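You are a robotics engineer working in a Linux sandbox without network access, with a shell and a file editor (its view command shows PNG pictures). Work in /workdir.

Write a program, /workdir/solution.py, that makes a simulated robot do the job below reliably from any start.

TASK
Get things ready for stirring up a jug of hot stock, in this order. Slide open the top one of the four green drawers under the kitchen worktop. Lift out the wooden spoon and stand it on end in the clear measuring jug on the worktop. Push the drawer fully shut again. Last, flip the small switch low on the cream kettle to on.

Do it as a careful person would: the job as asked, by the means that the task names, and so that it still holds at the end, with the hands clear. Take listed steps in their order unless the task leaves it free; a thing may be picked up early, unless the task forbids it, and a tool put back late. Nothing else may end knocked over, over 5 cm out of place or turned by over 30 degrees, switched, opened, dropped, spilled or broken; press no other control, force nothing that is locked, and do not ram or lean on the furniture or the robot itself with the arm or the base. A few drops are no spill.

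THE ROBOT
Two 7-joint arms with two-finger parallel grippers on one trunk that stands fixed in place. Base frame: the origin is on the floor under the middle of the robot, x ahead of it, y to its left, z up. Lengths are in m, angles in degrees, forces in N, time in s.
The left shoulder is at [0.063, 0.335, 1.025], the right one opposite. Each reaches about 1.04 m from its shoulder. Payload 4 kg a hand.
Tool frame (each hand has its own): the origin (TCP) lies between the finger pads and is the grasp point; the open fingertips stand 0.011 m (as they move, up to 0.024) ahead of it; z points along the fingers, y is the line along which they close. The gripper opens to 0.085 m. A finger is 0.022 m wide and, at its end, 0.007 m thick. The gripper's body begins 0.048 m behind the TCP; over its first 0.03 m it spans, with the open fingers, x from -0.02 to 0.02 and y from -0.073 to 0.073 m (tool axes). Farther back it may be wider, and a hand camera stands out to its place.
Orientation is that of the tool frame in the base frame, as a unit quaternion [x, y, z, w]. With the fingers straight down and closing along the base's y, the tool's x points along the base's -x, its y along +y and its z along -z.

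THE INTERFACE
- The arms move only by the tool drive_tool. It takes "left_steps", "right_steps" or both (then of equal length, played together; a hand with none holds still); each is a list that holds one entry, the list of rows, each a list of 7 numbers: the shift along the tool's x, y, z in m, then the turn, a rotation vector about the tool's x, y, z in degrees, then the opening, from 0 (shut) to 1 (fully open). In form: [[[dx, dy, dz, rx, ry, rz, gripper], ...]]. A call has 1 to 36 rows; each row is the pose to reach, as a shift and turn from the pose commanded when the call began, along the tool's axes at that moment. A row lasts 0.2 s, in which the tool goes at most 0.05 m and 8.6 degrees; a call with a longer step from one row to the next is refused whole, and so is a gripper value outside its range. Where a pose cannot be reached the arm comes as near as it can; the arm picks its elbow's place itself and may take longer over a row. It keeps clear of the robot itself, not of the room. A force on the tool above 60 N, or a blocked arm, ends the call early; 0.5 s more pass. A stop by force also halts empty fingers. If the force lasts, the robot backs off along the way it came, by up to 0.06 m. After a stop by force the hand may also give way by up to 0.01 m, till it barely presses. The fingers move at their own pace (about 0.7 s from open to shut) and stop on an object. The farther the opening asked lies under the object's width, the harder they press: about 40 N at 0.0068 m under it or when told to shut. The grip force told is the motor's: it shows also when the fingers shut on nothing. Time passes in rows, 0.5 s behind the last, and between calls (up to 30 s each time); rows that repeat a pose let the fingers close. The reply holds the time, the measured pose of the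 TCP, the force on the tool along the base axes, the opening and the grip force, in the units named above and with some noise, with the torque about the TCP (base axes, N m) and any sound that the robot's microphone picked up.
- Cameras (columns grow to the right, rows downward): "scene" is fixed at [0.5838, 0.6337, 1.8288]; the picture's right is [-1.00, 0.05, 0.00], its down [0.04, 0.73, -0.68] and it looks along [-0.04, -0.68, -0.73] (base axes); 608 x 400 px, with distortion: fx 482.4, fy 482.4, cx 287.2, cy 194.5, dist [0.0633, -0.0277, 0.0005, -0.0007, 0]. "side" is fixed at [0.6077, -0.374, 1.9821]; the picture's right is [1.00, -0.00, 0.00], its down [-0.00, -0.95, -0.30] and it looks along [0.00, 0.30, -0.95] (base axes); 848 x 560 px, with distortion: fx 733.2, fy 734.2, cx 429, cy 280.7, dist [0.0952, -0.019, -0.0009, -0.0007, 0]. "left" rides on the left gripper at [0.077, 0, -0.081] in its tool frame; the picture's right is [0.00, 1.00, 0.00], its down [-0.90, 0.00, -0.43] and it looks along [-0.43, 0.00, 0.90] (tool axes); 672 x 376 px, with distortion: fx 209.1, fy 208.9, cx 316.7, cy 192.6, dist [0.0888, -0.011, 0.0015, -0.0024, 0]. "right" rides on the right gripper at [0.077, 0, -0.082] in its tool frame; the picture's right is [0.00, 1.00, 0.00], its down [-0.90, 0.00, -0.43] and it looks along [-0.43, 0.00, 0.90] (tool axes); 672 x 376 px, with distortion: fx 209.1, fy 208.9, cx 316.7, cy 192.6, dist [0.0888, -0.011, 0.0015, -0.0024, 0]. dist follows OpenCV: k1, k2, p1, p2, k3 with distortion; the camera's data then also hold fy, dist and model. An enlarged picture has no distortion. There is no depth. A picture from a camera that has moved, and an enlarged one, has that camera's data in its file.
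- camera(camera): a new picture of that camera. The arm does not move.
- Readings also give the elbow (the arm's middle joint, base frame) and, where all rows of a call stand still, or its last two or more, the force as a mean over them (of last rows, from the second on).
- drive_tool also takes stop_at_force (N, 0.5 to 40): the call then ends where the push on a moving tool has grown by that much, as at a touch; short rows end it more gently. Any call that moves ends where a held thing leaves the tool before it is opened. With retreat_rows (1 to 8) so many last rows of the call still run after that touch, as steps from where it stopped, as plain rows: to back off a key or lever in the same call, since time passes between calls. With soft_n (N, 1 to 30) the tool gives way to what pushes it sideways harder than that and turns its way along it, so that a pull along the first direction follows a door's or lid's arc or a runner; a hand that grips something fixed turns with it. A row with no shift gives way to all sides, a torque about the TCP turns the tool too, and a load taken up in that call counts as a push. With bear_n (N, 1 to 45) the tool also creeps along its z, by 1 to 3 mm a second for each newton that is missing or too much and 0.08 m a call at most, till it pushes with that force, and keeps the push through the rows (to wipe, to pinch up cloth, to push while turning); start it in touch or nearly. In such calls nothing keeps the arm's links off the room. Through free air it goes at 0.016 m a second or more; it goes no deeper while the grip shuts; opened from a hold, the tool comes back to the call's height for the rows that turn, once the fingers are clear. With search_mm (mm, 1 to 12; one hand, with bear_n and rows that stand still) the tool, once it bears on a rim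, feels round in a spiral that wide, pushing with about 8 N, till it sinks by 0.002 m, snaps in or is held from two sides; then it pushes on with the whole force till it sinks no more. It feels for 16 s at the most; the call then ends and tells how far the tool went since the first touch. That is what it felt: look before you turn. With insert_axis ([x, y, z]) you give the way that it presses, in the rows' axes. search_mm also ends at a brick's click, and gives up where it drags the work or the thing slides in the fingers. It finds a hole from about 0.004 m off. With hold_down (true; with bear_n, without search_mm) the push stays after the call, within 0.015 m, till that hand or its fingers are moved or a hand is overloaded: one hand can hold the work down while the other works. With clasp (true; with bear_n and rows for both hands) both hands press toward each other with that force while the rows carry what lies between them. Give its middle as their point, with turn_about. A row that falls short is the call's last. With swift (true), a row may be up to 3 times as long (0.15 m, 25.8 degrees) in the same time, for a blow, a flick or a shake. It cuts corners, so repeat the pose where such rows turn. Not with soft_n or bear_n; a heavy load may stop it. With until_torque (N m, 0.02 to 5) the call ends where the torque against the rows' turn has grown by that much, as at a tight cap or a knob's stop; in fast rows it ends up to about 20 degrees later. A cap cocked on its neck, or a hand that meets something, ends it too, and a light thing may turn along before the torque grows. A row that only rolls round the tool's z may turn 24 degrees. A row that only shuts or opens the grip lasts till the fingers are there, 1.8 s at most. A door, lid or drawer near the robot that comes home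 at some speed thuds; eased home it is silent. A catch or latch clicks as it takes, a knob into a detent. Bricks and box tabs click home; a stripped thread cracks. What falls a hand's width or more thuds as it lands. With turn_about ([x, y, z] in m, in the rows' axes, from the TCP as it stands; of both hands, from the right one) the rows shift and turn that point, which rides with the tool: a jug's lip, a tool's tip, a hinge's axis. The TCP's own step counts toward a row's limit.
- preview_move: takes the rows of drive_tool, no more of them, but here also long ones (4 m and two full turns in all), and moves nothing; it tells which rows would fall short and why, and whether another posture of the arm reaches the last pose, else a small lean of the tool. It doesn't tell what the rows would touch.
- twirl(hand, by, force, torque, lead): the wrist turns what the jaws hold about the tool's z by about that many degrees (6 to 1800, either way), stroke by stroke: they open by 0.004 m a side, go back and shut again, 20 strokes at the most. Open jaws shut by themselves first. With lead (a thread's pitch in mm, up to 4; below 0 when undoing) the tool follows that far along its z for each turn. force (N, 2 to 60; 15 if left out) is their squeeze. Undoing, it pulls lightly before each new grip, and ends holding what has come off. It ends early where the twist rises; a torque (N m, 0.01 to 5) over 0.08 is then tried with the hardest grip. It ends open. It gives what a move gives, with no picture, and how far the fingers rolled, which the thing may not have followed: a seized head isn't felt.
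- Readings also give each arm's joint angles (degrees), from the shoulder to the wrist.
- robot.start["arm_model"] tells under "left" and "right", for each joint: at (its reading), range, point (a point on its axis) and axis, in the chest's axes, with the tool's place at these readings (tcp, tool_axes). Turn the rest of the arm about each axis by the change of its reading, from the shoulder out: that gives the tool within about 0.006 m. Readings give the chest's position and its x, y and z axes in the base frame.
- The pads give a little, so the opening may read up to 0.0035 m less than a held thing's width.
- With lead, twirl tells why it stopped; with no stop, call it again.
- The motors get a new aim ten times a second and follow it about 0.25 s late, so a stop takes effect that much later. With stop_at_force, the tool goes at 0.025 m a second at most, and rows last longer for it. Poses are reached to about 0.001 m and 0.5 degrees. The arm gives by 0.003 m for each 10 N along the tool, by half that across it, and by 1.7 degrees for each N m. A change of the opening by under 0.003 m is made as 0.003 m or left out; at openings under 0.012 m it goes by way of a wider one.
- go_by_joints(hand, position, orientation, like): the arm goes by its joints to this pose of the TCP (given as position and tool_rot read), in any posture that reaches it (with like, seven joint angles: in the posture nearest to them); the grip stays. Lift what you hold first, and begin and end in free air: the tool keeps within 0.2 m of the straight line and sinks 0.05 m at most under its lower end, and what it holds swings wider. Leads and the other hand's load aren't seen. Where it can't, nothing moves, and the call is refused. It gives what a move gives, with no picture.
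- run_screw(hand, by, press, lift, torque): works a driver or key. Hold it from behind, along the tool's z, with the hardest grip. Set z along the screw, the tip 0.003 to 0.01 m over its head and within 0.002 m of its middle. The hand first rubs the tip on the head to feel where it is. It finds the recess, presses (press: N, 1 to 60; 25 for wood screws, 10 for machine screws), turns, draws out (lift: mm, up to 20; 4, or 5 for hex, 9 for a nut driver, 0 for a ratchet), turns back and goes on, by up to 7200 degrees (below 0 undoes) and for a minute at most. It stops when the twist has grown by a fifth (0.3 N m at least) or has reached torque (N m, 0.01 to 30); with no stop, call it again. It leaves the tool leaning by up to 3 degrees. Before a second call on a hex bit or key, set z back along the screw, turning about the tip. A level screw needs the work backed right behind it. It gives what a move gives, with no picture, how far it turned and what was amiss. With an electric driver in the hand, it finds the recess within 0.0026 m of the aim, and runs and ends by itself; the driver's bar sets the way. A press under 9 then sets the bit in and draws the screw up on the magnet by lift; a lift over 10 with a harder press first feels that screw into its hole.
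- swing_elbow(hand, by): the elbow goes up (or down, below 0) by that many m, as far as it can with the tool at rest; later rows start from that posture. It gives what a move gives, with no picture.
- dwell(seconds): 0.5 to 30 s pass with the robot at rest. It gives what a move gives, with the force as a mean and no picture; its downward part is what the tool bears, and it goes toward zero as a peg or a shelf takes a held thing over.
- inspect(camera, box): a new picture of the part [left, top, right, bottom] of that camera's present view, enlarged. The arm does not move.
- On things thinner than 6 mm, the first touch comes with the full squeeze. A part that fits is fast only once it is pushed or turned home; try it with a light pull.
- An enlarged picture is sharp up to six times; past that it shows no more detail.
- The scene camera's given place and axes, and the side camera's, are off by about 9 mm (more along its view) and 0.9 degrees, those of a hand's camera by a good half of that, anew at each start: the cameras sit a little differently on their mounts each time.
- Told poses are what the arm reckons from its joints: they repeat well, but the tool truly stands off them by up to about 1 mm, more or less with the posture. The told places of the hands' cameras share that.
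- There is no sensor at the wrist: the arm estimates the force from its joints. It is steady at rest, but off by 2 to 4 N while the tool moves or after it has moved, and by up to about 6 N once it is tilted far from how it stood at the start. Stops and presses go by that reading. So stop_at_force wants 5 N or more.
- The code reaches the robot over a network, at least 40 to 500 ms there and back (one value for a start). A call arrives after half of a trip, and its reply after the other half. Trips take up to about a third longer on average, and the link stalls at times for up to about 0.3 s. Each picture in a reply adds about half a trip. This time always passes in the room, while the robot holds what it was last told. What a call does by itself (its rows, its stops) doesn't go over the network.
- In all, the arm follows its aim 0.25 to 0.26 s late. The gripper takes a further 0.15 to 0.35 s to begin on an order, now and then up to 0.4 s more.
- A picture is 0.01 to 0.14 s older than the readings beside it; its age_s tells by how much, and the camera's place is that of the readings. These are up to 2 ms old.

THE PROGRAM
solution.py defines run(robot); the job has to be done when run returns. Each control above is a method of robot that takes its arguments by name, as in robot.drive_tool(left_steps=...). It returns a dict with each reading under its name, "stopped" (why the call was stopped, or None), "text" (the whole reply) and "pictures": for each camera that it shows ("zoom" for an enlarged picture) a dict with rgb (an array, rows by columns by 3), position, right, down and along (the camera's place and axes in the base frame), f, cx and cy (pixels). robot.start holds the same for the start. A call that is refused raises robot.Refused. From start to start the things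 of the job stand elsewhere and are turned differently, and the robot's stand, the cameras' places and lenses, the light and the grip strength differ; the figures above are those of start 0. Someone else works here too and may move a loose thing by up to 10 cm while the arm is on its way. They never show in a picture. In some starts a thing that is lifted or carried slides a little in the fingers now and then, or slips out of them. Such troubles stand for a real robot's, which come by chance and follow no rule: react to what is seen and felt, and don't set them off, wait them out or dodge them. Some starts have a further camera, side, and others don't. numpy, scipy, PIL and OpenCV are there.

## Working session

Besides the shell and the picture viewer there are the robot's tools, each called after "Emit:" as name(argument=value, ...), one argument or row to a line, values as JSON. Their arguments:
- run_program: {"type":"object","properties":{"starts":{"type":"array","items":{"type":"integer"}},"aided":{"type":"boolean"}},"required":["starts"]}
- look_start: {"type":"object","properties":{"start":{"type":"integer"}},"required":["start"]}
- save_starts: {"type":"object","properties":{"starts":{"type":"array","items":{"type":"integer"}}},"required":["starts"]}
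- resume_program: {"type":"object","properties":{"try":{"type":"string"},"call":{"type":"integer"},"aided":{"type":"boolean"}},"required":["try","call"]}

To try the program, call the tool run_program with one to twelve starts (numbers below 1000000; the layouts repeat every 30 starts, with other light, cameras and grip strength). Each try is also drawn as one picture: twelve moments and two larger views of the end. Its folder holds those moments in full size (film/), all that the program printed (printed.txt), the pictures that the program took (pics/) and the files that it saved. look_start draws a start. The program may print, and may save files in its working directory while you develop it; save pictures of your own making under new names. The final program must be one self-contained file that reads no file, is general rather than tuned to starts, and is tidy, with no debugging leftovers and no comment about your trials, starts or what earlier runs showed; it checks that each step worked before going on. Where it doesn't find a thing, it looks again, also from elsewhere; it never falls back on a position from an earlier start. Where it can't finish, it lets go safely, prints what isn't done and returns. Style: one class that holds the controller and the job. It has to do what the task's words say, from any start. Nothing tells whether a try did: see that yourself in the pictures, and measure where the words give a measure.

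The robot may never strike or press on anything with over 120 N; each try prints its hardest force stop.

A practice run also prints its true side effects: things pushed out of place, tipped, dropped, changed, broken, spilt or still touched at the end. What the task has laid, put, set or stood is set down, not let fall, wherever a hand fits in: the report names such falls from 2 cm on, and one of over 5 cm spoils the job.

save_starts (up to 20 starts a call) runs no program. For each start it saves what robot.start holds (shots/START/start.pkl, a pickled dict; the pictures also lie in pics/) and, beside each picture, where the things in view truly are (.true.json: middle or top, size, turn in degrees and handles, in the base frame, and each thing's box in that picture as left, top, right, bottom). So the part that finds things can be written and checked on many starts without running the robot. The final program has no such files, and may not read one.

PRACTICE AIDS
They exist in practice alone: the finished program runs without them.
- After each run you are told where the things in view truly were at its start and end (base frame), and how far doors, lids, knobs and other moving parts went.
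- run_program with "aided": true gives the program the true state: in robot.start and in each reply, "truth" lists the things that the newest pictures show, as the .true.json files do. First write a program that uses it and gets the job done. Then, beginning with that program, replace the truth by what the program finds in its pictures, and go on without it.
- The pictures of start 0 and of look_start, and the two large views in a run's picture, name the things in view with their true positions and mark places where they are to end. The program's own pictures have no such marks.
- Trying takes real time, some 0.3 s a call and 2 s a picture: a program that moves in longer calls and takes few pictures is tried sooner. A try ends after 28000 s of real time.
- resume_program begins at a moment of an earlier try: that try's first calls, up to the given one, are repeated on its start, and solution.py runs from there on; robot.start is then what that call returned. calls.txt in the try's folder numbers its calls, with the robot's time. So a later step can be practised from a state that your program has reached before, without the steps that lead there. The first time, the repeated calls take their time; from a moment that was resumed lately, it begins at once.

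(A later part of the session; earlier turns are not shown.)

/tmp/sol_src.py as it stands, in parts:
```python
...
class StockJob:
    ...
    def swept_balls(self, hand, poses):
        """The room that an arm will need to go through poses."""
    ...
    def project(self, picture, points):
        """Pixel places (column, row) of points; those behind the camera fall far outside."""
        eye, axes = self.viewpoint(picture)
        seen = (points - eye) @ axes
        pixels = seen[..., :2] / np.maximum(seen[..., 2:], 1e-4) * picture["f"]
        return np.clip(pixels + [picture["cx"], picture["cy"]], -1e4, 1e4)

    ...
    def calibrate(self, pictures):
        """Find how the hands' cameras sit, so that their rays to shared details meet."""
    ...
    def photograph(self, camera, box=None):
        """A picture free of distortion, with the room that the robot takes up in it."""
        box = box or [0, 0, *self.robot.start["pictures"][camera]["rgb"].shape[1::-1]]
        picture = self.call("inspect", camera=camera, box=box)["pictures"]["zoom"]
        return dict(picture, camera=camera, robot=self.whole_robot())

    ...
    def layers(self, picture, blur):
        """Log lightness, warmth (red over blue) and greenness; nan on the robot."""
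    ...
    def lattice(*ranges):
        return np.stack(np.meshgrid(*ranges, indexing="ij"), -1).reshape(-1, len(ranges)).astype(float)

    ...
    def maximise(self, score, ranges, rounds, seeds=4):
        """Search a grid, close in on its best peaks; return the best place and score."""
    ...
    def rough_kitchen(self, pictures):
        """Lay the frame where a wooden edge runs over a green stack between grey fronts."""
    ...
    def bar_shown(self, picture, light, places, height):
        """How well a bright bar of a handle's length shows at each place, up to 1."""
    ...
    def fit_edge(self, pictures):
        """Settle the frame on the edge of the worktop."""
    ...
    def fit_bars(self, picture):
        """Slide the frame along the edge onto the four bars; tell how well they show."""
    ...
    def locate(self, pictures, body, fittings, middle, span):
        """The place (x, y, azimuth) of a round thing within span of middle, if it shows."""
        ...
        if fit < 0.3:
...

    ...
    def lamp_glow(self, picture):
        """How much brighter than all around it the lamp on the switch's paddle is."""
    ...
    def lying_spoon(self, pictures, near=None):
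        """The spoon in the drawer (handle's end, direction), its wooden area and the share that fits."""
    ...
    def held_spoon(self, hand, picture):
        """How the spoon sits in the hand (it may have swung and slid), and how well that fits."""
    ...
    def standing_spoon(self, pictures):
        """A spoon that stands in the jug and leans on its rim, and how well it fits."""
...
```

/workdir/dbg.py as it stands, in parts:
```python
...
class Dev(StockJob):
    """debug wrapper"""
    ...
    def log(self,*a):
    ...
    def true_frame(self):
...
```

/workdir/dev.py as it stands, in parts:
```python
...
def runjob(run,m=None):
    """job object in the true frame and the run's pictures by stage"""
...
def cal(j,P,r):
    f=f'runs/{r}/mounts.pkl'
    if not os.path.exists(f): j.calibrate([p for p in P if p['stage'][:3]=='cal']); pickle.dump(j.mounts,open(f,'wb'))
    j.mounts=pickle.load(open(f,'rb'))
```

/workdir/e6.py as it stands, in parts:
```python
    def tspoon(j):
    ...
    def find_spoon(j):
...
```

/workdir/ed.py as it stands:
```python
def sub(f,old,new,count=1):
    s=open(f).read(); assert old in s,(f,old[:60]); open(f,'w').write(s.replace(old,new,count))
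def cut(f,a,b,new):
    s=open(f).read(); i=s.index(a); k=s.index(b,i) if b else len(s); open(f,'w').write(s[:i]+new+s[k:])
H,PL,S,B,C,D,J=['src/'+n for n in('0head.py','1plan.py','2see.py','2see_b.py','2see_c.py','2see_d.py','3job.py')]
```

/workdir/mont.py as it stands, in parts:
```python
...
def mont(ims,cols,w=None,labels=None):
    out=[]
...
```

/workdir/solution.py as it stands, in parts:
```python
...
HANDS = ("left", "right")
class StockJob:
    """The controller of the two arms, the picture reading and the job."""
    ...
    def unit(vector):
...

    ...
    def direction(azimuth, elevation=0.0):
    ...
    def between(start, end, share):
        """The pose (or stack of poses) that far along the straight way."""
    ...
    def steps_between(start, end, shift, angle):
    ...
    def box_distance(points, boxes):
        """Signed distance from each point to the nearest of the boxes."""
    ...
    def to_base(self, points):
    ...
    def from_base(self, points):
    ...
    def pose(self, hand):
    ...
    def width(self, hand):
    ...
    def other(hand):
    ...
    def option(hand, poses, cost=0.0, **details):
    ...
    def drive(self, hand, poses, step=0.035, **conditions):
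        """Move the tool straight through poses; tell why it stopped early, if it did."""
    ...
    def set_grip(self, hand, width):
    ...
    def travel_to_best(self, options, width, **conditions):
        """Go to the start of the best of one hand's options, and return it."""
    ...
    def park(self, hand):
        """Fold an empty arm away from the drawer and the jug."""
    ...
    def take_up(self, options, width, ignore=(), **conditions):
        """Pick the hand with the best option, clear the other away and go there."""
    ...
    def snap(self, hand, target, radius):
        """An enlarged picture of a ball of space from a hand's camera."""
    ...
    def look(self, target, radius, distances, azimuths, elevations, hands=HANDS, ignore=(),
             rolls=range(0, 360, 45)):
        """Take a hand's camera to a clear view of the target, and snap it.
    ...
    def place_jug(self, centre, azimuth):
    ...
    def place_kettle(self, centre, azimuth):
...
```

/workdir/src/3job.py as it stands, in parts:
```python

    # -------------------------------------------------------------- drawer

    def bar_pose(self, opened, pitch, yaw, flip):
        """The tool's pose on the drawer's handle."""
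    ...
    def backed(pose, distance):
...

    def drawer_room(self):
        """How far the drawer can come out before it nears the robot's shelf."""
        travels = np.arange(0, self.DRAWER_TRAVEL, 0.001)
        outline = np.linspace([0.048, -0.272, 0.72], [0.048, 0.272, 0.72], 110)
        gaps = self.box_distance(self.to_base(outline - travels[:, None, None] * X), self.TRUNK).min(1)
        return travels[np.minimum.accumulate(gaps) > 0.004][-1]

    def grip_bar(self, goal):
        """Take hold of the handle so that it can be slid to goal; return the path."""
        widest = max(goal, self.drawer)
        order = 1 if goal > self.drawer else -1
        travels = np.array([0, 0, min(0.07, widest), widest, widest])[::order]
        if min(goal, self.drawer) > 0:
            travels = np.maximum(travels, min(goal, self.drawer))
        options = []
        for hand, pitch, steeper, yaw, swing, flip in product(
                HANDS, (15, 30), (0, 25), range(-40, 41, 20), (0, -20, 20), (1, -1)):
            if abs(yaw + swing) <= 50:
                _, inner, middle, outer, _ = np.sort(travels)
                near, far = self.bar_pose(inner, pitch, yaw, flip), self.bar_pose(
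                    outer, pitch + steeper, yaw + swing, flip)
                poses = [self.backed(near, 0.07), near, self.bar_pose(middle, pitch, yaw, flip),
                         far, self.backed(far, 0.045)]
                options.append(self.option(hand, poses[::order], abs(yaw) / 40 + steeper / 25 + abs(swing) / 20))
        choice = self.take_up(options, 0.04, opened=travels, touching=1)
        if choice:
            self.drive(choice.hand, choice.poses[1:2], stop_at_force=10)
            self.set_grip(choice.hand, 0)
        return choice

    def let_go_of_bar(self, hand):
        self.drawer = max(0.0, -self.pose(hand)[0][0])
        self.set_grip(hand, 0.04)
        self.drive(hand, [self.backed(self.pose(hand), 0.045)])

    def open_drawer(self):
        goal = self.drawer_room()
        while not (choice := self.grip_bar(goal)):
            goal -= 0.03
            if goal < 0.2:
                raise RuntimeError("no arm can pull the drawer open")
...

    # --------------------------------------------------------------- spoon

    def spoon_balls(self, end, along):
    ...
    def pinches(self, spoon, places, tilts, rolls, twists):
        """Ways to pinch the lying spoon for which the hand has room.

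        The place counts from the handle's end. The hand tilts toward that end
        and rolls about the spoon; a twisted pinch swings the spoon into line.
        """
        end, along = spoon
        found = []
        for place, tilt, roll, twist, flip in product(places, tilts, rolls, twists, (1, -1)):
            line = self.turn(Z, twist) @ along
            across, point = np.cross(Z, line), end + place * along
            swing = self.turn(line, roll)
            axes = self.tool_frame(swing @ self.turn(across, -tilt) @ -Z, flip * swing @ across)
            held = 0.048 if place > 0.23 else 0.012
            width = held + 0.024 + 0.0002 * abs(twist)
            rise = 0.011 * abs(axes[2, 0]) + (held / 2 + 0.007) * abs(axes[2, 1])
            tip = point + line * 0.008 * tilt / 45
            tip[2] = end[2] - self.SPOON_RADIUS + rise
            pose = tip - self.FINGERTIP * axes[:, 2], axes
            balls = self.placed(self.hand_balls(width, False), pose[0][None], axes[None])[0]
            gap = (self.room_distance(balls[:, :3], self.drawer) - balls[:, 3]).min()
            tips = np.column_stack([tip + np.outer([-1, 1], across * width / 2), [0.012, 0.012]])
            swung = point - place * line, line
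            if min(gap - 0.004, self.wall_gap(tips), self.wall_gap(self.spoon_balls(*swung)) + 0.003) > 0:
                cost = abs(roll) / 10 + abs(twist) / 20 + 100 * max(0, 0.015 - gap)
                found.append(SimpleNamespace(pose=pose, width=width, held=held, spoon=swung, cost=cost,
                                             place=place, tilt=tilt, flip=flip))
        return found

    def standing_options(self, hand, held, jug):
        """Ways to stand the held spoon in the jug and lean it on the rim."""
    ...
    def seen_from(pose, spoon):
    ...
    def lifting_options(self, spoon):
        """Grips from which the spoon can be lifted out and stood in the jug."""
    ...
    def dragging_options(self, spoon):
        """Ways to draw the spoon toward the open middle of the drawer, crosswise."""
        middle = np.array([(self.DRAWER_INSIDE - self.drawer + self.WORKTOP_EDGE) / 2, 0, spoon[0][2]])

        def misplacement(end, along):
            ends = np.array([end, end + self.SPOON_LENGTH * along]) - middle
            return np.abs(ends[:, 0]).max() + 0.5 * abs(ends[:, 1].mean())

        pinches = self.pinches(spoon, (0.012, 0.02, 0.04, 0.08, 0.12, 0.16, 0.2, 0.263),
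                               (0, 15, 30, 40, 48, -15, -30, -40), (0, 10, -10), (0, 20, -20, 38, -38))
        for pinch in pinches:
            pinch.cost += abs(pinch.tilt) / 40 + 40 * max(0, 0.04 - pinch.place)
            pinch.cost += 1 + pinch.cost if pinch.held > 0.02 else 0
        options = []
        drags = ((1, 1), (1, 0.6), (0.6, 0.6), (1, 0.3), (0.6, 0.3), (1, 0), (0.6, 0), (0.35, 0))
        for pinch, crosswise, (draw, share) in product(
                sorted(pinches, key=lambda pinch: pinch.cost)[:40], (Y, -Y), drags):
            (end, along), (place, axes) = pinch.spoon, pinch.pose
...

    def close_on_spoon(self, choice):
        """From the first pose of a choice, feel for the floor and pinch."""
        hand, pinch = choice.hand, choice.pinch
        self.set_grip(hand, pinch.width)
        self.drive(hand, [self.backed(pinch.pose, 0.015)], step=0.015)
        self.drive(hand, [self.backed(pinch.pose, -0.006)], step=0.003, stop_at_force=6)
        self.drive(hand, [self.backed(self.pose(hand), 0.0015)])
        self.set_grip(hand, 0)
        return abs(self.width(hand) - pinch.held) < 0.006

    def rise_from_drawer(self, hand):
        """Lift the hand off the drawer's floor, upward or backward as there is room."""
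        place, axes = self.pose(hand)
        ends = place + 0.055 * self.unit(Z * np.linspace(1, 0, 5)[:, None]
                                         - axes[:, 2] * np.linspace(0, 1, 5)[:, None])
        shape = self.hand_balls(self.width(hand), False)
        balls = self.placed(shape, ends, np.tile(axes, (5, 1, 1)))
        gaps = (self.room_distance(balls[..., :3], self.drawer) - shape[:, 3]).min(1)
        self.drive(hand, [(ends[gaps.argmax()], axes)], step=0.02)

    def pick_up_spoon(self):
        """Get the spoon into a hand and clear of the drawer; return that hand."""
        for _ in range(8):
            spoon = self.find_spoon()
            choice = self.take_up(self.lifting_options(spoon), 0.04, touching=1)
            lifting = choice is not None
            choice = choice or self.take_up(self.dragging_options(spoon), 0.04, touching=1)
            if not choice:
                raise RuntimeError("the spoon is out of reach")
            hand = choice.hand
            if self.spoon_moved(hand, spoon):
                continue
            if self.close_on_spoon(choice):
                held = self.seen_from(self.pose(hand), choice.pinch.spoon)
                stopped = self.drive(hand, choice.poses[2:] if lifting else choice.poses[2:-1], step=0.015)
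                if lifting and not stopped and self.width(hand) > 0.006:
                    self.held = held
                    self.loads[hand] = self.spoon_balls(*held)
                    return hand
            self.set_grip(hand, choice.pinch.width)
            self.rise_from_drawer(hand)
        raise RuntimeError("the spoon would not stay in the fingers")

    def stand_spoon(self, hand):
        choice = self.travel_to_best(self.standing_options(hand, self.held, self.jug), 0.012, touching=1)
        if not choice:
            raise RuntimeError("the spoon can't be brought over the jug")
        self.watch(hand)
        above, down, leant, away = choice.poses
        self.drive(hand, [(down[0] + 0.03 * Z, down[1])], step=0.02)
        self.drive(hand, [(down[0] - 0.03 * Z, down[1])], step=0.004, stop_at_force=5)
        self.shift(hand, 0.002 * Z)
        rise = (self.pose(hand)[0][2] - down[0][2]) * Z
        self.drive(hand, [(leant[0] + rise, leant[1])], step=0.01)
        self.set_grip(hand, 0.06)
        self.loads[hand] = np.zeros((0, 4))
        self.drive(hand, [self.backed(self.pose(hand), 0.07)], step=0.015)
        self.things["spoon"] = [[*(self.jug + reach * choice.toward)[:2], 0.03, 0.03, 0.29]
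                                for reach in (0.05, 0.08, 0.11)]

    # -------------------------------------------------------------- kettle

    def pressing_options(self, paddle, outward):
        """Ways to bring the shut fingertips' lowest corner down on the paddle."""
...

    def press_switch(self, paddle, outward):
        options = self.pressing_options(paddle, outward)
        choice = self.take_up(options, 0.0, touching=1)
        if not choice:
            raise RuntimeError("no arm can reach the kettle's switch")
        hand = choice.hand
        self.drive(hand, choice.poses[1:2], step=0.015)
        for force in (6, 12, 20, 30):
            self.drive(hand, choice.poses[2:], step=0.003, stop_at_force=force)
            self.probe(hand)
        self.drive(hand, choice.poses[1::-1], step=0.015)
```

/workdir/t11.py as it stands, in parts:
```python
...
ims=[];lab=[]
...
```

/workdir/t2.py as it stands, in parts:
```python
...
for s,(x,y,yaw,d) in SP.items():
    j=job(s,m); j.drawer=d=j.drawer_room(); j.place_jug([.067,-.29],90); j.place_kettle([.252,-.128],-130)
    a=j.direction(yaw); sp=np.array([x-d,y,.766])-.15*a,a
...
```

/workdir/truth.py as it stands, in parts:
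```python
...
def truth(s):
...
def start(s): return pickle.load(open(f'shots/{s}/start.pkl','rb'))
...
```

```bash
cd /workdir && python - <<'EOF'
from ed import *
old=open(J).read()
def part(a,b): return old[old.index(a):old.index(b)]
survey='''
    # -------------------------------------------------------------- survey

    def find_kitchen(self):
        """Lay the kitchen frame roughly, turning the wrists for more views if need be."""
        pictures = [self.photograph(camera) for camera in self.robot.start["pictures"]]
        for turn in (50, -100, None):
            if self.rough_kitchen(pictures) > 40:
                return
            for hand in HANDS if turn else ():
                place, axes = self.pose(hand)
                self.drive(hand, [(place, self.turn(Z, turn) @ axes)])
                pictures.append(self.photograph(hand))
        raise RuntimeError("the green drawers are not in sight")

    def scan_worktop(self, hand, target):
        """Views of the worktop from several sides, with the camera rolled differently in each."""
        ahead = np.degrees(np.arctan2(*(target - self.from_base(self.arms[hand].points[1]))[1::-1]))
        self.park(self.other(hand))
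        pictures = [self.look(target, 0.26, distance * np.array([1, 1.2, 1.45]), ahead + aside * np.array([1, 0.5, 0]),
                              elevation - np.array([0, 10, 20]), [hand], ["unknown"], roll + np.array([0, -30, 30]))
                    for distance, aside, elevation, roll in
                    ((0.5, 0, 45, 0), (0.6, -18, 38, 90), (0.45, 0, 58, 180), (0.55, 18, 42, 270))]
        return [picture for picture in pictures if picture]

    def survey(self):
        """Find the drawers, the jug and the kettle, and true up the hands' cameras."""
        self.find_kitchen()
        self.doubt = 0.025
        self.things["unknown"] = [[0.2, along, 0.2, 0.2, 0.23] for along in np.arange(-0.6, 0.21, 0.1)]
        target = np.array([0.13, -0.22, self.WORKTOP + 0.06])
        pictures = [picture for hand in HANDS for picture in self.scan_worktop(hand, target)]
        if len(pictures) < 3:
            raise RuntimeError("the hands' cameras can't be brought over the worktop")
        self.calibrate(pictures)
        self.fit_edge(pictures)
        for azimuth in (0, -30, 30):
            front = self.look(0.72 * Z, 0.3, (0.45, 0.38), azimuth + np.array([0, -20, 20, -40, 40]), (25, 35, 15))
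            if front and self.fit_bars(front) > 0.3:
                break
        else:
            raise RuntimeError("the four handles don't show")
        self.doubt = 0.0
        self.find_jug_and_kettle(pictures, [(0.26, -0.25)] * 2, (0.22, 0.5))
        del self.things["unknown"]

    def find_jug_and_kettle(self, pictures, places, span):
        """Find both within span of their places; look from other sides where one doesn't show."""
        for aside in (0, 1, -1, 2, -2):
            if aside or not pictures:
                target = np.r_[np.mean(places, 0) + np.sign(aside) * np.array([0, span[1] / 2]), 0.99]
                views = [self.look(target, 0.22, (0.45, 0.55, 0.7), azimuth + np.array([0, -15, 15, -30, 30]),
                                   (50, 40, 60, 30), ignore=list(self.things))
                         for azimuth in 20 * aside + np.array([-20, 30])]
                pictures = [picture for picture in views if picture]
            if pictures:
                jug = self.locate(pictures, self.jug_body, self.jug_handle, places[0], span)
                kettle = self.locate(pictures, self.kettle_body, self.kettle_fittings, places[1], span)
                if jug is not None and kettle is not None:
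                    self.place_jug(jug)
                    self.place_kettle(kettle)
                    return
        raise RuntimeError("the jug or the kettle doesn't show")

    def look_at_worktop_again(self):
        self.find_jug_and_kettle([], [self.jug[:2], self.kettle[:2]], (0.13, 0.13))
'''
drawer=part("\n    # -------------------------------------------------------------- drawer","    def drawer_room")+'''    def drawer_room(self):
        """How far the drawer can come out before it nears the robot's shelf."""
        travels = np.arange(0, self.DRAWER_TRAVEL, 0.0005)
        outline = np.linspace([0.048, -0.272, 0.72], [0.048, 0.272, 0.72], 110)
        gaps = self.box_distance(self.to_base(outline - travels[:, None, None] * X), self.TRUNK).min(1)
        return travels[np.minimum.accumulate(gaps) > 0.002][-1]

    def see_drawer(self, span):
        """Look at the top handle, within span of where it is believed to be, and note its place."""
        for azimuth in (0, 40, -40):
            picture = self.look(np.array([-self.drawer, 0, self.BAR_HEIGHT]), 0.16 + span / 2, (0.36, 0.45, 0.55),
                                azimuth + np.array([0, -20, 20, -45, 45, -70, 70]), (48, 58, 38))
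            if picture:
                light = self.layers(picture, 0.8)[0]
                place, shown = self.maximise(
                    lambda places: self.bar_shown(picture, light, places, self.BAR_HEIGHT),
                    (np.arange(-self.drawer - span, min(span - self.drawer, 0.008), 0.002),
                     np.arange(-0.012, 0.013, 0.004), [0]), 2)
                if shown > 0.3:
                    self.drawer = max(0.0, -place[0])
                    return
        raise RuntimeError("the top drawer's handle doesn't show")

    def sliding_options(self, goal):
        """Ways to take the handle, slide it to goal and let go, and the drawer's places on them."""
        inner, outer = sorted((goal, self.drawer))
        middle = min(max(0.07, inner), outer)
        order = 1 if goal > self.drawer else -1
        options = []
        for hand, pitch, steeper, yaw, swing, flip in product(
                HANDS, (15, 30), (0, 25), range(-40, 41, 20), (0, -20, 20), (1, -1)):
            if abs(yaw + swing) <= 50:
                near = self.bar_pose(inner, pitch, yaw, flip)
                far = self.bar_pose(outer, pitch + steeper, yaw + swing, flip)
                poses = [self.backed(near, 0.07), near, self.bar_pose(middle, pitch, yaw, flip),
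                         far, self.backed(far, 0.045)]
                options.append(self.option(hand, poses[::order], abs(yaw) / 40 + steeper / 25 + abs(swing) / 20))
        return options, [inner, inner, middle, outer, outer][::order]

    def holds(self, hand, width=0.012):
        return abs(self.width(hand) - width) < 0.006

    def slide_drawer(self, goal):
        """Take the handle and slide it to goal; tell whether it stayed in the fingers all the way."""
        for shorter in (0, 0.02, 0.05, 0.09) if goal else (0,):
            options, travels = self.sliding_options(goal - shorter)
            choice = self.take_up(options, 0.04, opened=travels, touching=1)
            if choice:
                break
        else:
            raise RuntimeError("no arm can slide the drawer")
        hand, (_, grip, middle, end, _) = choice.hand, choice.poses
        self.drive(hand, [grip], stop_at_force=10)
        self.set_grip(hand, 0)
        if self.holds(hand):
            rest = 0.02 / max(0.02, np.linalg.norm(end[0] - middle[0]))
            self.drive(hand, [middle, self.between(end, middle, rest)], step=0.02)
        for force in (10, 20, 30, 40):
            if self.holds(hand):
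                self.drive(hand, [(end[0] + (0 if goal else 0.012) * X, end[1])], step=0.004, stop_at_force=force)
                if abs(self.pose(hand)[0][0] - end[0][0]) < (0.012 if goal else 0.002):
                    break
        held = self.holds(hand)
        self.drawer = max(0.0, -self.pose(hand)[0][0])
        self.set_grip(hand, 0.04)
        self.drive(hand, [self.backed(self.pose(hand), 0.045)])
        return held and abs(self.drawer + end[0][0]) < 0.012

    def open_drawer(self):
        for _ in range(4):
            if self.slide_drawer(self.drawer_room()):
                return
            self.see_drawer(0.1)
        raise RuntimeError("the drawer won't slide open")

    def shut_drawer(self):
        for _ in range(4):
            home = self.slide_drawer(0.0)
            self.see_drawer(0.04 if home else 0.1)
            if self.drawer < (0.006 if home else 0.002):
                self.drawer = 0.0
                return
        raise RuntimeError("the drawer won't shut")
'''
spoon=part("\n    # --------------------------------------------------------------- spoon","    def close_on_spoon")+'''    def find_spoon(self):
        """Look into the drawer from above and, where that isn't enough, in under the worktop."""
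        views = [([0.07 - self.drawer / 2, 0, 0.78], 0.27, (0.45, 0.38, 0.52), (0, -40, 40, -80, 80), (62, 72, 52))]
        views += [([0.06, 0, 0.77], 0.22, (0.38, 0.32, 0.45), azimuth + np.array([0, -20, 20]), (35, 42))
                  for azimuth in (0, -35, 35)]
        pictures = []
        for target, *view in views:
            picture = self.look(np.array(target), *view)
            if picture:
                pictures.append(picture)
                spoon, area, fit = self.lying_spoon(pictures)
                if fit > 0.35 and area > (16 if len(pictures) == 1 else 1.5):
                    return spoon
        raise RuntimeError("the spoon doesn't show in the drawer")

    def spoon_lies(self, choice, spoon):
        """Whether the hand that is about to pinch the spoon still sees it in its place."""
        place, axes = self.pose(choice.hand)
        picture = self.snap(choice.hand, place + 0.08 * axes[:, 2], 0.2)
        (end, along), _, fit = self.lying_spoon([picture], spoon)
        shift = end - spoon[0] + choice.pinch.place * (along - spoon[1])
        return fit > 0.2 and abs(np.cross(along, shift)[2]) < 0.008 and abs(along @ shift) < 0.018

    def close_on_spoon(self, choice):
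        """From the first pose of a choice, feel for the floor and pinch."""
        hand, pinch = choice.hand, choice.pinch
        self.set_grip(hand, pinch.width)
        if not self.drive(hand, [self.backed(pinch.pose, 0.012)], step=0.005, stop_at_force=8):
            self.drive(hand, [self.backed(pinch.pose, -0.006)], step=0.003, stop_at_force=6)
        if self.pose(hand)[0][2] > pinch.pose[0][2] + 0.007:
            return False
        self.drive(hand, [self.backed(self.pose(hand), 0.001)])
        self.set_grip(hand, 0)
        return self.holds(hand, pinch.held)

'''+part("    def rise_from_drawer","    def pick_up_spoon")+'''    def pick_up_spoon(self):
        """Get the spoon into a hand and clear of the drawer; return that hand."""
        doubts = 0
        for _ in range(12):
            spoon = self.find_spoon()
            choice = self.take_up(self.lifting_options(spoon), 0.04, touching=1)
            lifting = choice is not None
            choice = choice or self.take_up(self.dragging_options(spoon), 0.04, touching=1)
            if not choice:
                raise RuntimeError("the spoon is out of reach")
            hand = choice.hand
            doubts = 0 if self.spoon_lies(choice, spoon) else doubts + 1
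            if doubts % 2:
                continue
            if not self.close_on_spoon(choice):
                self.missed.append(choice.pinch.pose)
            elif not lifting:
                self.drive(hand, choice.poses[2:-1], step=0.015)
            else:
                self.held, self.lift = self.seen_from(self.pose(hand), choice.pinch.spoon), choice
                if not self.drive(hand, choice.poses[2:], step=0.015) and self.holds(hand):
                    self.loads[hand] = self.spoon_balls(*self.held)
                    return hand
            self.set_grip(hand, choice.pinch.width)
            self.rise_from_drawer(hand)
        raise RuntimeError("the spoon won't stay in the fingers")

    def watch_spoon(self, choice):
        """Have the free hand look at the jug and the spoon over it, clear of the spoon's way."""
        fingers = self.pose(choice.hand)[1][:, 2]
        azimuths = sorted(range(-100, 101, 20), key=abs)
        self.reserved = self.swept_balls(choice.hand, choice.poses)
        picture = self.look(self.jug + 0.19 * Z, 0.24, (0.55, 0.7, 0.85),
                            [azimuth for azimuth in azimuths if abs(self.direction(azimuth) @ fingers) < 0.85],
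                            (30, 20, 42), ignore=["jug"])
        self.reserved = np.zeros((0, 4))
        return picture

    def jug_stands(self, picture):
        """Whether the picture shows the jug in its place."""
        place = self.locate([picture], self.jug_body, self.jug_handle, self.jug[:2], (0.11, 0.11))
        return place is not None and np.linalg.norm(place[:2] - self.jug[:2]) < 0.01

    def bring_over_jug(self, hand):
        """Hang the spoon over the middle of the jug; return the way down, or None if it is lost."""
        for attempt in range(5):
            choice = self.travel_to_best(self.standing_options(hand, self.held, self.jug), 0.012, touching=1)
            if not self.holds(hand):
                return None
            if not choice:
                self.park(self.other(hand))
                continue
            picture = self.watch_spoon(choice)
            if not picture:
                return choice
            held, fit = self.held_spoon(hand, picture)
            slip = np.linalg.norm(held[0] - self.held[0] + self.SPOON_LENGTH * (held[1] - self.held[1]))
            if fit > 0.35 and slip > 0.015 and attempt < 3:
                self.held, self.loads[hand] = held, self.spoon_balls(*held)
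            elif self.jug_stands(picture):
                return choice
            else:
                jug = self.jug
                self.look_at_worktop_again()
                if np.linalg.norm(self.jug - jug) < 0.01:
                    self.park(self.other(hand))
                    return choice
        raise RuntimeError("the spoon can't be brought over the jug")

    def lower_into_jug(self, choice):
        """Feel for the jug's floor, lean the spoon on the rim and let go; or else draw back up."""
        hand, (above, down, leant, _) = choice.hand, choice.poses
        touched = self.drive(hand, [(down[0] - 0.03 * Z, down[1])], step=0.005, stop_at_force=5)
        rise = self.pose(hand)[0][2] - down[0][2]
        if not touched or abs(rise) > 0.028 or not self.holds(hand):
            self.drive(hand, [above], step=0.02)
            return
        self.shift(hand, 0.002 * Z)
        self.drive(hand, [(leant[0] + (rise + 0.002) * Z, leant[1])], step=0.01)
        self.set_grip(hand, 0.06)
        self.loads[hand] = np.zeros((0, 4))
        self.drive(hand, [self.backed(self.pose(hand), 0.07)], step=0.015)
        self.place_spoon((self.jug + 0.1 * choice.toward + 0.28 * Z, self.unit(-0.1 * choice.toward - 0.28 * Z)), 0.03)

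    def place_spoon(self, spoon, radius):
        end, along = spoon
        self.things["spoon"] = [[*point[:2], radius, radius, point[2] - self.WORKTOP + radius]
                                for point in np.linspace(end, end + 0.15 * along, 6)]

    def spoon_stands(self):
        """Whether views from two sides show the spoon standing in the jug."""
        pictures = []
        for azimuth in (-30, 35, 0):
            picture = self.look(self.jug + 0.16 * Z, 0.2, (0.5, 0.62, 0.75), azimuth + np.array([0, -15, 15]),
                                (35, 25, 45), ignore=["jug", "spoon"])
            pictures += [picture] if picture else []
            if len(pictures) > 1:
                spoon, fit = self.standing_spoon(pictures)
                if fit > 0.4:
                    self.place_spoon(spoon, 0.015)
                    return True
        self.things.pop("spoon", None)
        return False

    def move_spoon(self):
        for _ in range(4):
            hand = self.pick_up_spoon()
            for _ in range(3):
                choice = len(self.loads[hand]) and self.bring_over_jug(hand)
                if choice:
                    self.lower_into_jug(choice)
            if len(self.loads[hand]) and self.holds(hand):
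                raise RuntimeError("the spoon doesn't find the jug's floor")
            self.loads[hand] = np.zeros((0, 4))
            if self.spoon_stands():
                return
        raise RuntimeError("the spoon won't stand in the jug")
'''
kettle=part("\n    # -------------------------------------------------------------- kettle","    def press_switch")+'''    def press_switch(self, depth, force):
        """Bring the shut fingertips down on the paddle, by that depth or with that force at most."""
        outward = self.direction(self.switch_azimuth)
        for self.doubt in (0.0, -0.003, -0.006):
            choice = self.take_up(self.pressing_options(self.kettle + 0.116 * outward + 0.042 * Z, outward),
                                  0.0, touching=1)
            if choice:
                break
        else:
            raise RuntimeError("no arm can reach the kettle's switch")
        hand, (away, over, down) = choice.hand, choice.poses
        if not self.drive(hand, [over], step=0.005, stop_at_force=8):
            self.drive(hand, [(over[0] - (0.015 + depth) * Z, down[1])], step=0.003, stop_at_force=force)
            self.drive(hand, [over], step=0.015)
        self.drive(hand, [away], step=0.015)

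    def lamp_is_lit(self):
        paddle = self.kettle + 0.108 * self.direction(self.switch_azimuth) + 0.035 * Z
        for azimuths in ((0, -20, 20, 60, 80), (70, 90, 50, -30)):
            picture = self.look(paddle, 0.1, (0.3, 0.38, 0.5), azimuths, (50, 40, 62, 30), ignore=["kettle"])
            if picture and self.lamp_glow(picture) > 25:
                return True
        return False

    def switch_kettle_on(self):
        for depth, force in ((0.012, 20), (0.015, 30), (0.018, 40), (0.018, 40)):
            self.look_at_worktop_again()
            self.press_switch(depth, force)
            lit = self.lamp_is_lit()
            self.doubt = 0.0
            if lit:
                return
        raise RuntimeError("the kettle's lamp stays dark")

    # ------------------------------------------------------------- the job

    def let_go(self):
        """Lay a held spoon back where it was lifted from, and take the fingers off whatever they hold."""
        for hand in HANDS:
            if len(self.loads[hand]) and self.holds(hand):
                back = self.option(hand, self.lift.poses[:1:-1])
                if not self.travel_to_best([back], 0.012, touching=1):
                    continue
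                self.drive(hand, [*back.poses[1:], self.lift.poses[1]], step=0.005, stop_at_force=5)
                self.set_grip(hand, 0.04)
                self.rise_from_drawer(hand)
            elif self.grips[hand] == 0 and self.width(hand) > 0.004:
                self.set_grip(hand, self.width(hand) + 0.025)
                self.drive(hand, [self.backed(self.pose(hand), 0.045)], stop_at_force=10)

    def do_job(self):
        steps = [(self.survey, "find the things"), (self.open_drawer, "open the top drawer"),
                 (self.move_spoon, "stand the spoon in the jug"), (self.shut_drawer, "shut the drawer"),
                 (self.switch_kettle_on, "switch the kettle on")]
        for number, (step, _) in enumerate(steps):
            try:
                step()
            except (RuntimeError, self.robot.Refused) as trouble:
                print(f"Stopped, as {trouble}. Not done: {', '.join(name for _, name in steps[number:])}.")
                self.let_go()
                return
        print("The spoon stands in the jug, the drawer is shut and the kettle is on.")
'''
open(J,'w').write(survey+drawer+spoon+kettle)
sub(J,"(0.012, 0.02, 0.04, 0.08, 0.12, 0.16, 0.2, 0.263),\n                               (0, 15, 30, 40, 48, -15, -30, -40), (0, 10, -10), (0, 20, -20, 38, -38))",
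 "(0.016, 0.024, 0.04, 0.08, 0.12, 0.16, 0.2, 0.263), (0, 15, 30, 40, 45, -15, -30, -40),\n                               (0, 8, -8), (0, 20, -20, 33, -33, 44, -44))")
sub(J,"                cost = abs(roll) / 10 + abs(twist) / 20 + 100 * max(0, 0.015 - gap)\n","""                cost = abs(roll) / 10 + abs(twist) / 20 + 200 * max(0, 0.015 - gap)
                cost += 2 * sum(self.steps_between(pose, missed, 0.008, 6) == 1 for missed in self.missed)
""")
EOF
cat > tail.py <<'EOF'


def run(robot):
    StockJob(robot).do_job()
EOF
cat > e7.py <<'EOF'
import functools
def _wrap(name,show):
    f=getattr(StockJob,name)
    def g(j,*a,**k):
        old=getattr(j,'stage','')
        if show is None: j.stage=name; j.say(name)
        r=f(j,*a,**k); j.stage=old
        if show: j.say(name,show(j,r,a))
        return r
    setattr(Dev,name,g)
R=lambda v,n=3: np.round(v,n).tolist() if v is not None else None
def ferr(j):
    if 'top new unit drawer' not in j.truth: return ''
    O,Hd=j.true_frame(); return R([*((j.origin-O)@Hd*1000)[:2],np.degrees(np.arctan2(*(Hd.T@j.heading)[1::-1,0]))],1)
def tsp(j):
    if 'wooden spoon' not in j.truth: return ''
    c,a,t=j.tspoon(); return 'true',R(c-.15*a),R(a,2)
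for n in 'survey open_drawer find_spoon close_on_spoon pick_up_spoon bring_over_jug watch_spoon lower_into_jug spoon_stands shut_drawer see_drawer look_at_worktop_again press_switch lamp_is_lit spoon_lies let_go'.split(): _wrap(n,None)
_wrap('rough_kitchen',lambda j,r,a:(round(r),ferr(j)))
_wrap('fit_bars',lambda j,r,a:(R(r,2),ferr(j)))
_wrap('match',lambda j,r,a:(a[1].__name__,len(a[0]),R(r[0]),R(r[1],2)))
_wrap('lying_spoon',lambda j,r,a:(R(r[0][0]),R(r[0][1],2),R(r[1:],2),tsp(j)))
_wrap('lamp_glow',lambda j,r,a:R(r,0))
_wrap('slide_drawer',lambda j,r,a:(r,R(j.drawer)))
_wrap('standing_spoon',lambda j,r,a:(R(r[0][0]),R(r[0][1],2),tsp(j)))
_m=Dev.maximise
def mx(j,*a,**k):
    r=_m(j,*a,**k)
    if j.stage=='see_drawer': j.say('bar',R(r[0],4),R(r[1],2))
    return r
Dev.maximise=mx
_tb=Dev.travel_to_best
def tb(j,o,*a,**k):
    r=_tb(j,o,*a,**k)
    if r is None: j.say('NO WAY',j.stage,len(o))
    elif hasattr(r,'pinch'): j.say('pinch',r.hand,r.pinch.place,r.pinch.tilt,R(r.pinch.cost,1),R(r.pinch.pose[0]),len(r.poses))
    return r
Dev.travel_to_best=tb
def run(robot):
    j=Dev(robot); t0=time.process_time()
    try: j.do_job()
    finally:
        j.say('cpu',round(time.process_time()-t0),'t',j.readings['t']); pickle.dump(j.mounts,open('mounts.pkl','wb'))
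EOF
cat > mk.sh <<'EOF'
#!/bin/bash
cd /workdir; if [ "$1" = final ]; then cat src/[0-9]*.py tail.py > solution.py; else cat src/[0-9]*.py dbg.py e7.py > solution.py; fi; python -m py_compile solution.py
EOF
chmod +x mk.sh; ./mk.sh; sed -i 's/j.place_jug(\[.067,-.29\],90); j.place_kettle(\[.252,-.128\],-130)/j.place_jug([.067,-.29,90]); j.place_kettle([.252,-.128,-130])/' t2.py; time python t2.py
```

```text
5 25 r 0.024 45 -> [-0.05  0.13] 5 | 830 r 0.016 40 -> [-0.11 -0.08] 56 | LIFT r
29 325 l 0.016 45 -> [-0.06 -0.05] 60 | 2143 l 0.04 15 -> [-0.1  -0.15] 90 | LIFT r
2 708 r 0.04 40 -> [-0.08  0.1 ] -64 | LIFT r
9 1998 r 0.263 -30 -> [-0.1  -0.15] 90 | LIFT r
18 3117 l 0.263 -15 -> [-0.1   0.15] -90 | LIFT r
20 2702 l 0.08 0 -> [-0.1  -0.15] 90 | LIFT r
27 634 l 0.016 40 -> [-0.12  0.09] -49 | LIFT r
real	0m56.282s
user	0m45.758s
sys	0m0.713s
```

Emit:
run_program(
  starts=[35,31],
  aided=true,
)

```text
start 35: the program crashed; ended at 0 s after 0 calls; force stops 0; side effects: none; picture: runs/013_start35/film.png
truly, at the start (base frame, m): top new unit drawer middle [0.693, 0.332, 0.778], slid to 0.0 (shut 0.0, open 0.475); measuring jug middle [0.762, 0.012, 0.982], turned 135.0 degrees; kettle switch middle [0.798, 0.136, 0.948], turned to 0.0 degrees (shut 0.0, open 14.0); toaster browning dial middle [0.537, 0.325, 0.948], turned to 100.0 degrees (shut 0.0, open 250.0); toaster cancel button middle [0.497, 0.37, 0.948], slid to -0.0 (shut 0.0, open 0.002); teaspoon middle [0.585, 0.19, 0.917], turned 145.0 degrees; mug middle [0.373, 0.444, 0.957], turned -105.0 degrees; toaster lever middle [0.593, 0.424, 1.036], slid to -0.0 (shut 0.0, open 0.076); microwave timer dial middle [0.214, 0.506, 1.007], turned to 0.0 degrees (shut 0.0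, open 300.0)
truly, at the end (base frame, m): top new unit drawer middle [0.693, 0.332, 0.778], slid to 0.0 (shut 0.0, open 0.475); measuring jug middle [0.762, 0.012, 0.982], turned 135.0 degrees; kettle switch middle [0.798, 0.136, 0.948], turned to 0.0 degrees (shut 0.0, open 14.0); toaster browning dial middle [0.537, 0.325, 0.948], turned to 100.0 degrees (shut 0.0, open 250.0); toaster cancel button middle [0.497, 0.37, 0.948], slid to -0.0 (shut 0.0, open 0.002); teaspoon middle [0.585, 0.19, 0.917], turned 145.0 degrees; mug middle [0.373, 0.444, 0.957], turned -105.0 degrees; toaster lever middle [0.593, 0.424, 1.036], slid to -0.0 (shut 0.0, open 0.076); microwave timer dial middle [0.214, 0.506, 1.007], turned to 0.0 degrees (shut 0.0, open 300.0)
truly, parts that move: top new unit drawer slides from 0 (shut) to 475 (open) mm: 0 at the start, 0 to 0 on the way, 0 at the end; kettle switch turns from 0 (shut) to 14 (open) degrees: 0 at the start, 0 to 0 on the way, 0 at the end; toaster browning dial turns from 0 (shut) to 250 (open) degrees: 100 at the start, 100 to 100 on the way, 100 at the end; toaster cancel button slides from 0 (shut) to 2 (open) mm: -0 at the start, -0 to -0 on the way, -0 at the end; toaster lever slides from 0 (shut) to 76 (open) mm: -0 at the start, -0 to -0 on the way, -0 at the end; microwave timer dial turns from 0 (shut) to 300 (open) degrees: 0 at the start, 0 to 0 on the way, 0 at the end
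Traceback (most recent call last):
  File "solution.py", line 1603, in run
    try: j.do_job()
         ~~~~~~~~^^
  File "solution.py", line 1528, in do_job
    step()
    ~~~~^^
  File "solution.py", line 1568, in g
    if show is None: j.stage=name; j.say(name)
                                   ^^^^^
AttributeError: 'Dev' object has no attribute 'say'

During handling of the above exception, another exception occurred:

Traceback (most recent call last):
  File "solution.py", line 1605, in run
    j.say('cpu',round(time.process_time()-t0),'t',j.readings['t']); pickle.dump(j.mounts,open('mounts.pkl','wb'))
    ^^^^^
AttributeError: 'Dev' object has no attribute 'say'

start 31: the program crashed; ended at 0 s after 0 calls; force stops 0; side effects: none; picture: runs/013_start31/film.png
truly, at the start (base frame, m): top new unit drawer middle [0.834, 0.332, 0.778], slid to 0.0 (shut 0.0, open 0.475); measuring jug middle [0.903, 0.012, 0.982], turned 135.0 degrees; kettle switch middle [0.939, 0.136, 0.948], turned to 0.0 degrees (shut 0.0, open 14.0); microwave power dial middle [0.355, 0.506, 1.104], turned to 180.0 degrees (shut 0.0, open 180.0); microwave timer dial middle [0.355, 0.506, 1.007], turned to 0.0 degrees (shut 0.0, open 300.0)
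truly, at the end (base frame, m): top new unit drawer middle [0.834, 0.332, 0.778], slid to 0.0 (shut 0.0, open 0.475); measuring jug middle [0.903, 0.012, 0.982], turned 135.0 degrees; kettle switch middle [0.939, 0.136, 0.948], turned to 0.0 degrees (shut 0.0, open 14.0); microwave power dial middle [0.355, 0.506, 1.104], turned to 180.0 degrees (shut 0.0, open 180.0); microwave timer dial middle [0.355, 0.506, 1.007], turned to 0.0 degrees (shut 0.0, open 300.0)
truly, parts that move: top new unit drawer slides from 0 (shut) to 475 (open) mm: 0 at the start, 0 to 0 on the way, 0 at the end; kettle switch turns from 0 (shut) to 14 (open) degrees: 0 at the start, 0 to 0 on the way, 0 at the end; microwave power dial turns from 0 (shut) to 180 (open) degrees: 180 at the start, 180 to 180 on the way, 180 at the end; microwave timer dial turns from 0 (shut) to 300 (open) degrees: 0 at the start, 0 to 0 on the way, 0 at the end
Traceback (most recent call last):
  File "solution.py", line 1603, in run
    try: j.do_job()
         ~~~~~~~~^^
  File "solution.py", line 1528, in do_job
    step()
    ~~~~^^
  File "solution.py", line 1568, in g
    if show is None: j.stage=name; j.say(name)
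                                   ^^^^^
AttributeError: 'Dev' object has no attribute 'say'

During handling of the above exception, another exception occurred:

Traceback (most recent call last):
  File "solution.py", line 1605, in run
    j.say('cpu',round(time.process_time()-t0),'t',j.readings['t']); pickle.dump(j.mounts,open('mounts.pkl','wb'))
    ^^^^^
AttributeError: 'Dev' object has no attribute 'say'
```

```bash
cd /workdir && cat >> dbg.py <<'EOF'
    def tspoon(j):
        t=j.truth['wooden spoon']; c=j.from_base(t['centre']); h=j.from_base(t['handles'][0]); a=j.unit(c-h)
        return c,a,t
    def say(j,*a): j.log('>>',*a)
EOF
./mk.sh; wc -l src/*.py; grep -o "    def [a-z_]*" solution.py | sort | uniq -d
```

```text
  220 src/0head.py
  324 src/1plan.py
  117 src/2see.py
  120 src/2see_b.py
  117 src/2see_c.py
  102 src/2see_d.py
  533 src/3job.py
 1533 total
    def __init__
    def call
    def score
    def spoons
```

Emit:
run_program(
  starts=[35],
  aided=true,
)

```text
start 35: the program ran to its end; ended at 135 s after 50 calls; force stops 0; side effects: none; picture: runs/014_start35/film.png
truly, at the start (base frame, m): top new unit drawer middle [0.693, 0.332, 0.778], slid to 0.0 (shut 0.0, open 0.475); measuring jug middle [0.762, 0.012, 0.982], turned 135.0 degrees; kettle switch middle [0.798, 0.136, 0.948], turned to 0.0 degrees (shut 0.0, open 14.0); toaster browning dial middle [0.537, 0.325, 0.948], turned to 100.0 degrees (shut 0.0, open 250.0); toaster cancel button middle [0.497, 0.37, 0.948], slid to -0.0 (shut 0.0, open 0.002); teaspoon middle [0.585, 0.19, 0.917], turned 145.0 degrees; mug middle [0.373, 0.444, 0.957], turned -105.0 degrees; toaster lever middle [0.593, 0.424, 1.036], slid to -0.0 (shut 0.0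, open 0.076); microwave timer dial middle [0.214, 0.506, 1.007], turned to 0.0 degrees (shut 0.0, open 300.0)
truly, at the end (base frame, m): top new unit drawer middle [0.508, 0.148, 0.778], slid to 0.2615 (shut 0.0, open 0.475); wooden spoon middle [0.546, 0.314, 0.767], turned 6.0 degrees; measuring jug middle [0.762, 0.012, 0.982], turned 135.0 degrees; kettle switch middle [0.798, 0.136, 0.948], turned to 0.0 degrees (shut 0.0, open 14.0); teaspoon middle [0.585, 0.19, 0.917], turned 145.0 degrees; toaster browning dial middle [0.537, 0.325, 0.948], turned to 100.0 degrees (shut 0.0, open 250.0); toaster cancel button middle [0.497, 0.37, 0.948], slid to -0.0 (shut 0.0, open 0.002); mug middle [0.373, 0.444, 0.957], turned -105.0 degrees; toaster lever middle [0.593, 0.424, 1.036], slid to -0.0 (shut 0.0, open 0.076); kettle base middle [0.788, 0.247, 0.921], turned -25.0 degrees; kettle middle [0.817, 0.233, 1.024], turned -25.0 degrees; toaster middle [0.615, 0.445, 1.005], turned -45.0 degrees; kettle lid middle [0.792, 0.246, 1.125], turned to -0.0 degrees (shut 0.0, open 82.0)
truly, parts that move: top new unit drawer slides from 0 (shut) to 475 (open) mm: 0 at the start, 0 to 261.5 on the way, 261.5 at the end; kettle switch turns from 0 (shut) to 14 (open) degrees: 0 at the start, 0 to 0 on the way, 0 at the end; toaster browning dial turns from 0 (shut) to 250 (open) degrees: 100 at the start, 100 to 100 on the way, 100 at the end; toaster cancel button slides from 0 (shut) to 2 (open) mm: -0 at the start, -0 to -0 on the way, -0 at the end; toaster lever slides from 0 (shut) to 76 (open) mm: -0 at the start, -0 to -0 on the way, -0 at the end; microwave timer dial turns from 0 (shut) to 300 (open) degrees: 0 at the start, 0 to 0 on the way, 0 at the end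; kettle lid turns from 0 (shut) to 82 (open) degrees: -0 at the start, -0 to -0 on the way, -0 at the end; second new unit drawer slides from 0 (shut) to 475 (open) mm: 0 at the start, 0 to 0 on the way, 0 at the end
Stopped, as the spoon is out of reach. Not done: stand the spoon in the jug, shut the drawer, switch the kettle on.
```

```bash
cd /workdir && cat > lg.sh <<'EOF'
#!/bin/bash
grep -v go_by runs/$1/log.txt | sed 's/q=\[[^]]*\]//; s/stopped in row//; s/ (\(left\|right\) hand): the force on the tool changed by as much as was asked[^[]*/ TOUCH /; s/drive //; s/stop_at_force/F/; s/  */ /g; s/\[.stopped[^,]*,\?/[/; s/, /,/g; s/\([^0-9]\)0\./\1./g' | cut -c1-${2:-150}
EOF
./lg.sh 014_start35
```

```text
>> survey
>> rough_kitchen (55,[12.6,-25.4,.7])
>> fit_bars (.76,[-5.6,-1.6,.0])
>> match ('jug_body',8,[.07,-.289,.0],.5099999904632568)
>> match ('jug_handle',8,[.07,-.289,311.25],.3100000023841858)
>> match ('kettle_body',8,[.254,-.126,.0],.75)
>> match ('kettle_fittings',8,[.254,-.126,229.5],.7200000286102295)
>> open_drawer
 #35 t=91.7 r p=[-.282 -.187 .87 ] F=[-.9 -1.1 -1.6] w=.04 
 #37 t=97.6 r p=[-. .001 .796] F=[-.8 -3.2 -2. ] w=.04 {'F': 10} 
 #38 t=99.4 r p=[-.001 . .796] F=[-.6 -3.3 -1.7] w=.0117 
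 #39 t=102.8 r p=[-.245 .001 .797] F=[-.8 -.1 1.5] w=.0117 
 #40 t=104.6 r p=[-.262 .001 .797] F=[3.8 2.5 2.3] w=.0117 {'F': 10} 
 #41 t=106.8 r p=[-.262 .001 .797] F=[ .4 -1.1 -1.6] w=.0405 
 #42 t=108.0 r p=[-.297 -.03 .804] F=[-. -3.5 -3.1] w=.0405 
>> slide_drawer (np.True_,.262)
>> pick_up_spoon
>> find_spoon
 #43 t=111.2 r p=[-.297 -.03 .804] F=[ .2 -2.3 -2.5] w=.0851 
>> lying_spoon ([.017,.185,.766],[.77,-.64,.0],[2.700000047683716,.7400000095367432],('true',[.017,.188,.764],[.77,-.63,.02]))
>> lying_spoon ([.016,.185,.766],[.79,-.62,.0],[3.9000000953674316,.5799999833106995],('true',[.017,.188,.764],[.77,-.63,.02]))
>> let_go
>> cpu 21 t 134.1
```

```bash
cd /workdir && sed -i 's/^R=lambda v,n=3: np.round(v,n)/R=lambda v,n=3: np.round(np.array(v,float),n)/' e7.py && python - <<'EOF'
import re
s=open('dev.py').read()
s=s.replace("p['stage'][:3]=='cal'","p['stage'][:3] in('cal','sur')")
open('dev.py','w').write(s)
EOF
cat > t25.py <<'EOF'
from t11 import *
r=sys.argv[1]; j,P=runjob(r,m); cal(j,P,r); print([(p['stage'][:6],p['camera'][:2]) for p in P])
for k in map(int,sys.argv[2:]):
    p=P[k]; im=p['rgb'][...,::-1].copy()
    for z in (.91,.87):
        for q in j.project(p,j.lattice([0],np.linspace(-.7,.3,21),[z])): cv2.circle(im,tuple(np.round(q).astype(int)),1,(0,0,255),-1)
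    ims.append(im); lab.append(str(k)+p['stage'])
cv2.imwrite('v/a.png',mont(ims,2,640,lab))
EOF
python t25.py 014_start35 4 6 8 10
```

```text
[('survey', 'sc'), ('survey', 'ri'), ('survey', 'le'), ('survey', 'si'), ('survey', 'le'), ('survey', 'le'), ('survey', 'le'), ('survey', 'le'), ('survey', 'ri'), ('survey', 'ri'), ('survey', 'ri'), ('survey', 'ri'), ('survey', 'ri'), ('find_s', 'ri'), ('find_s', 'ri')]
```

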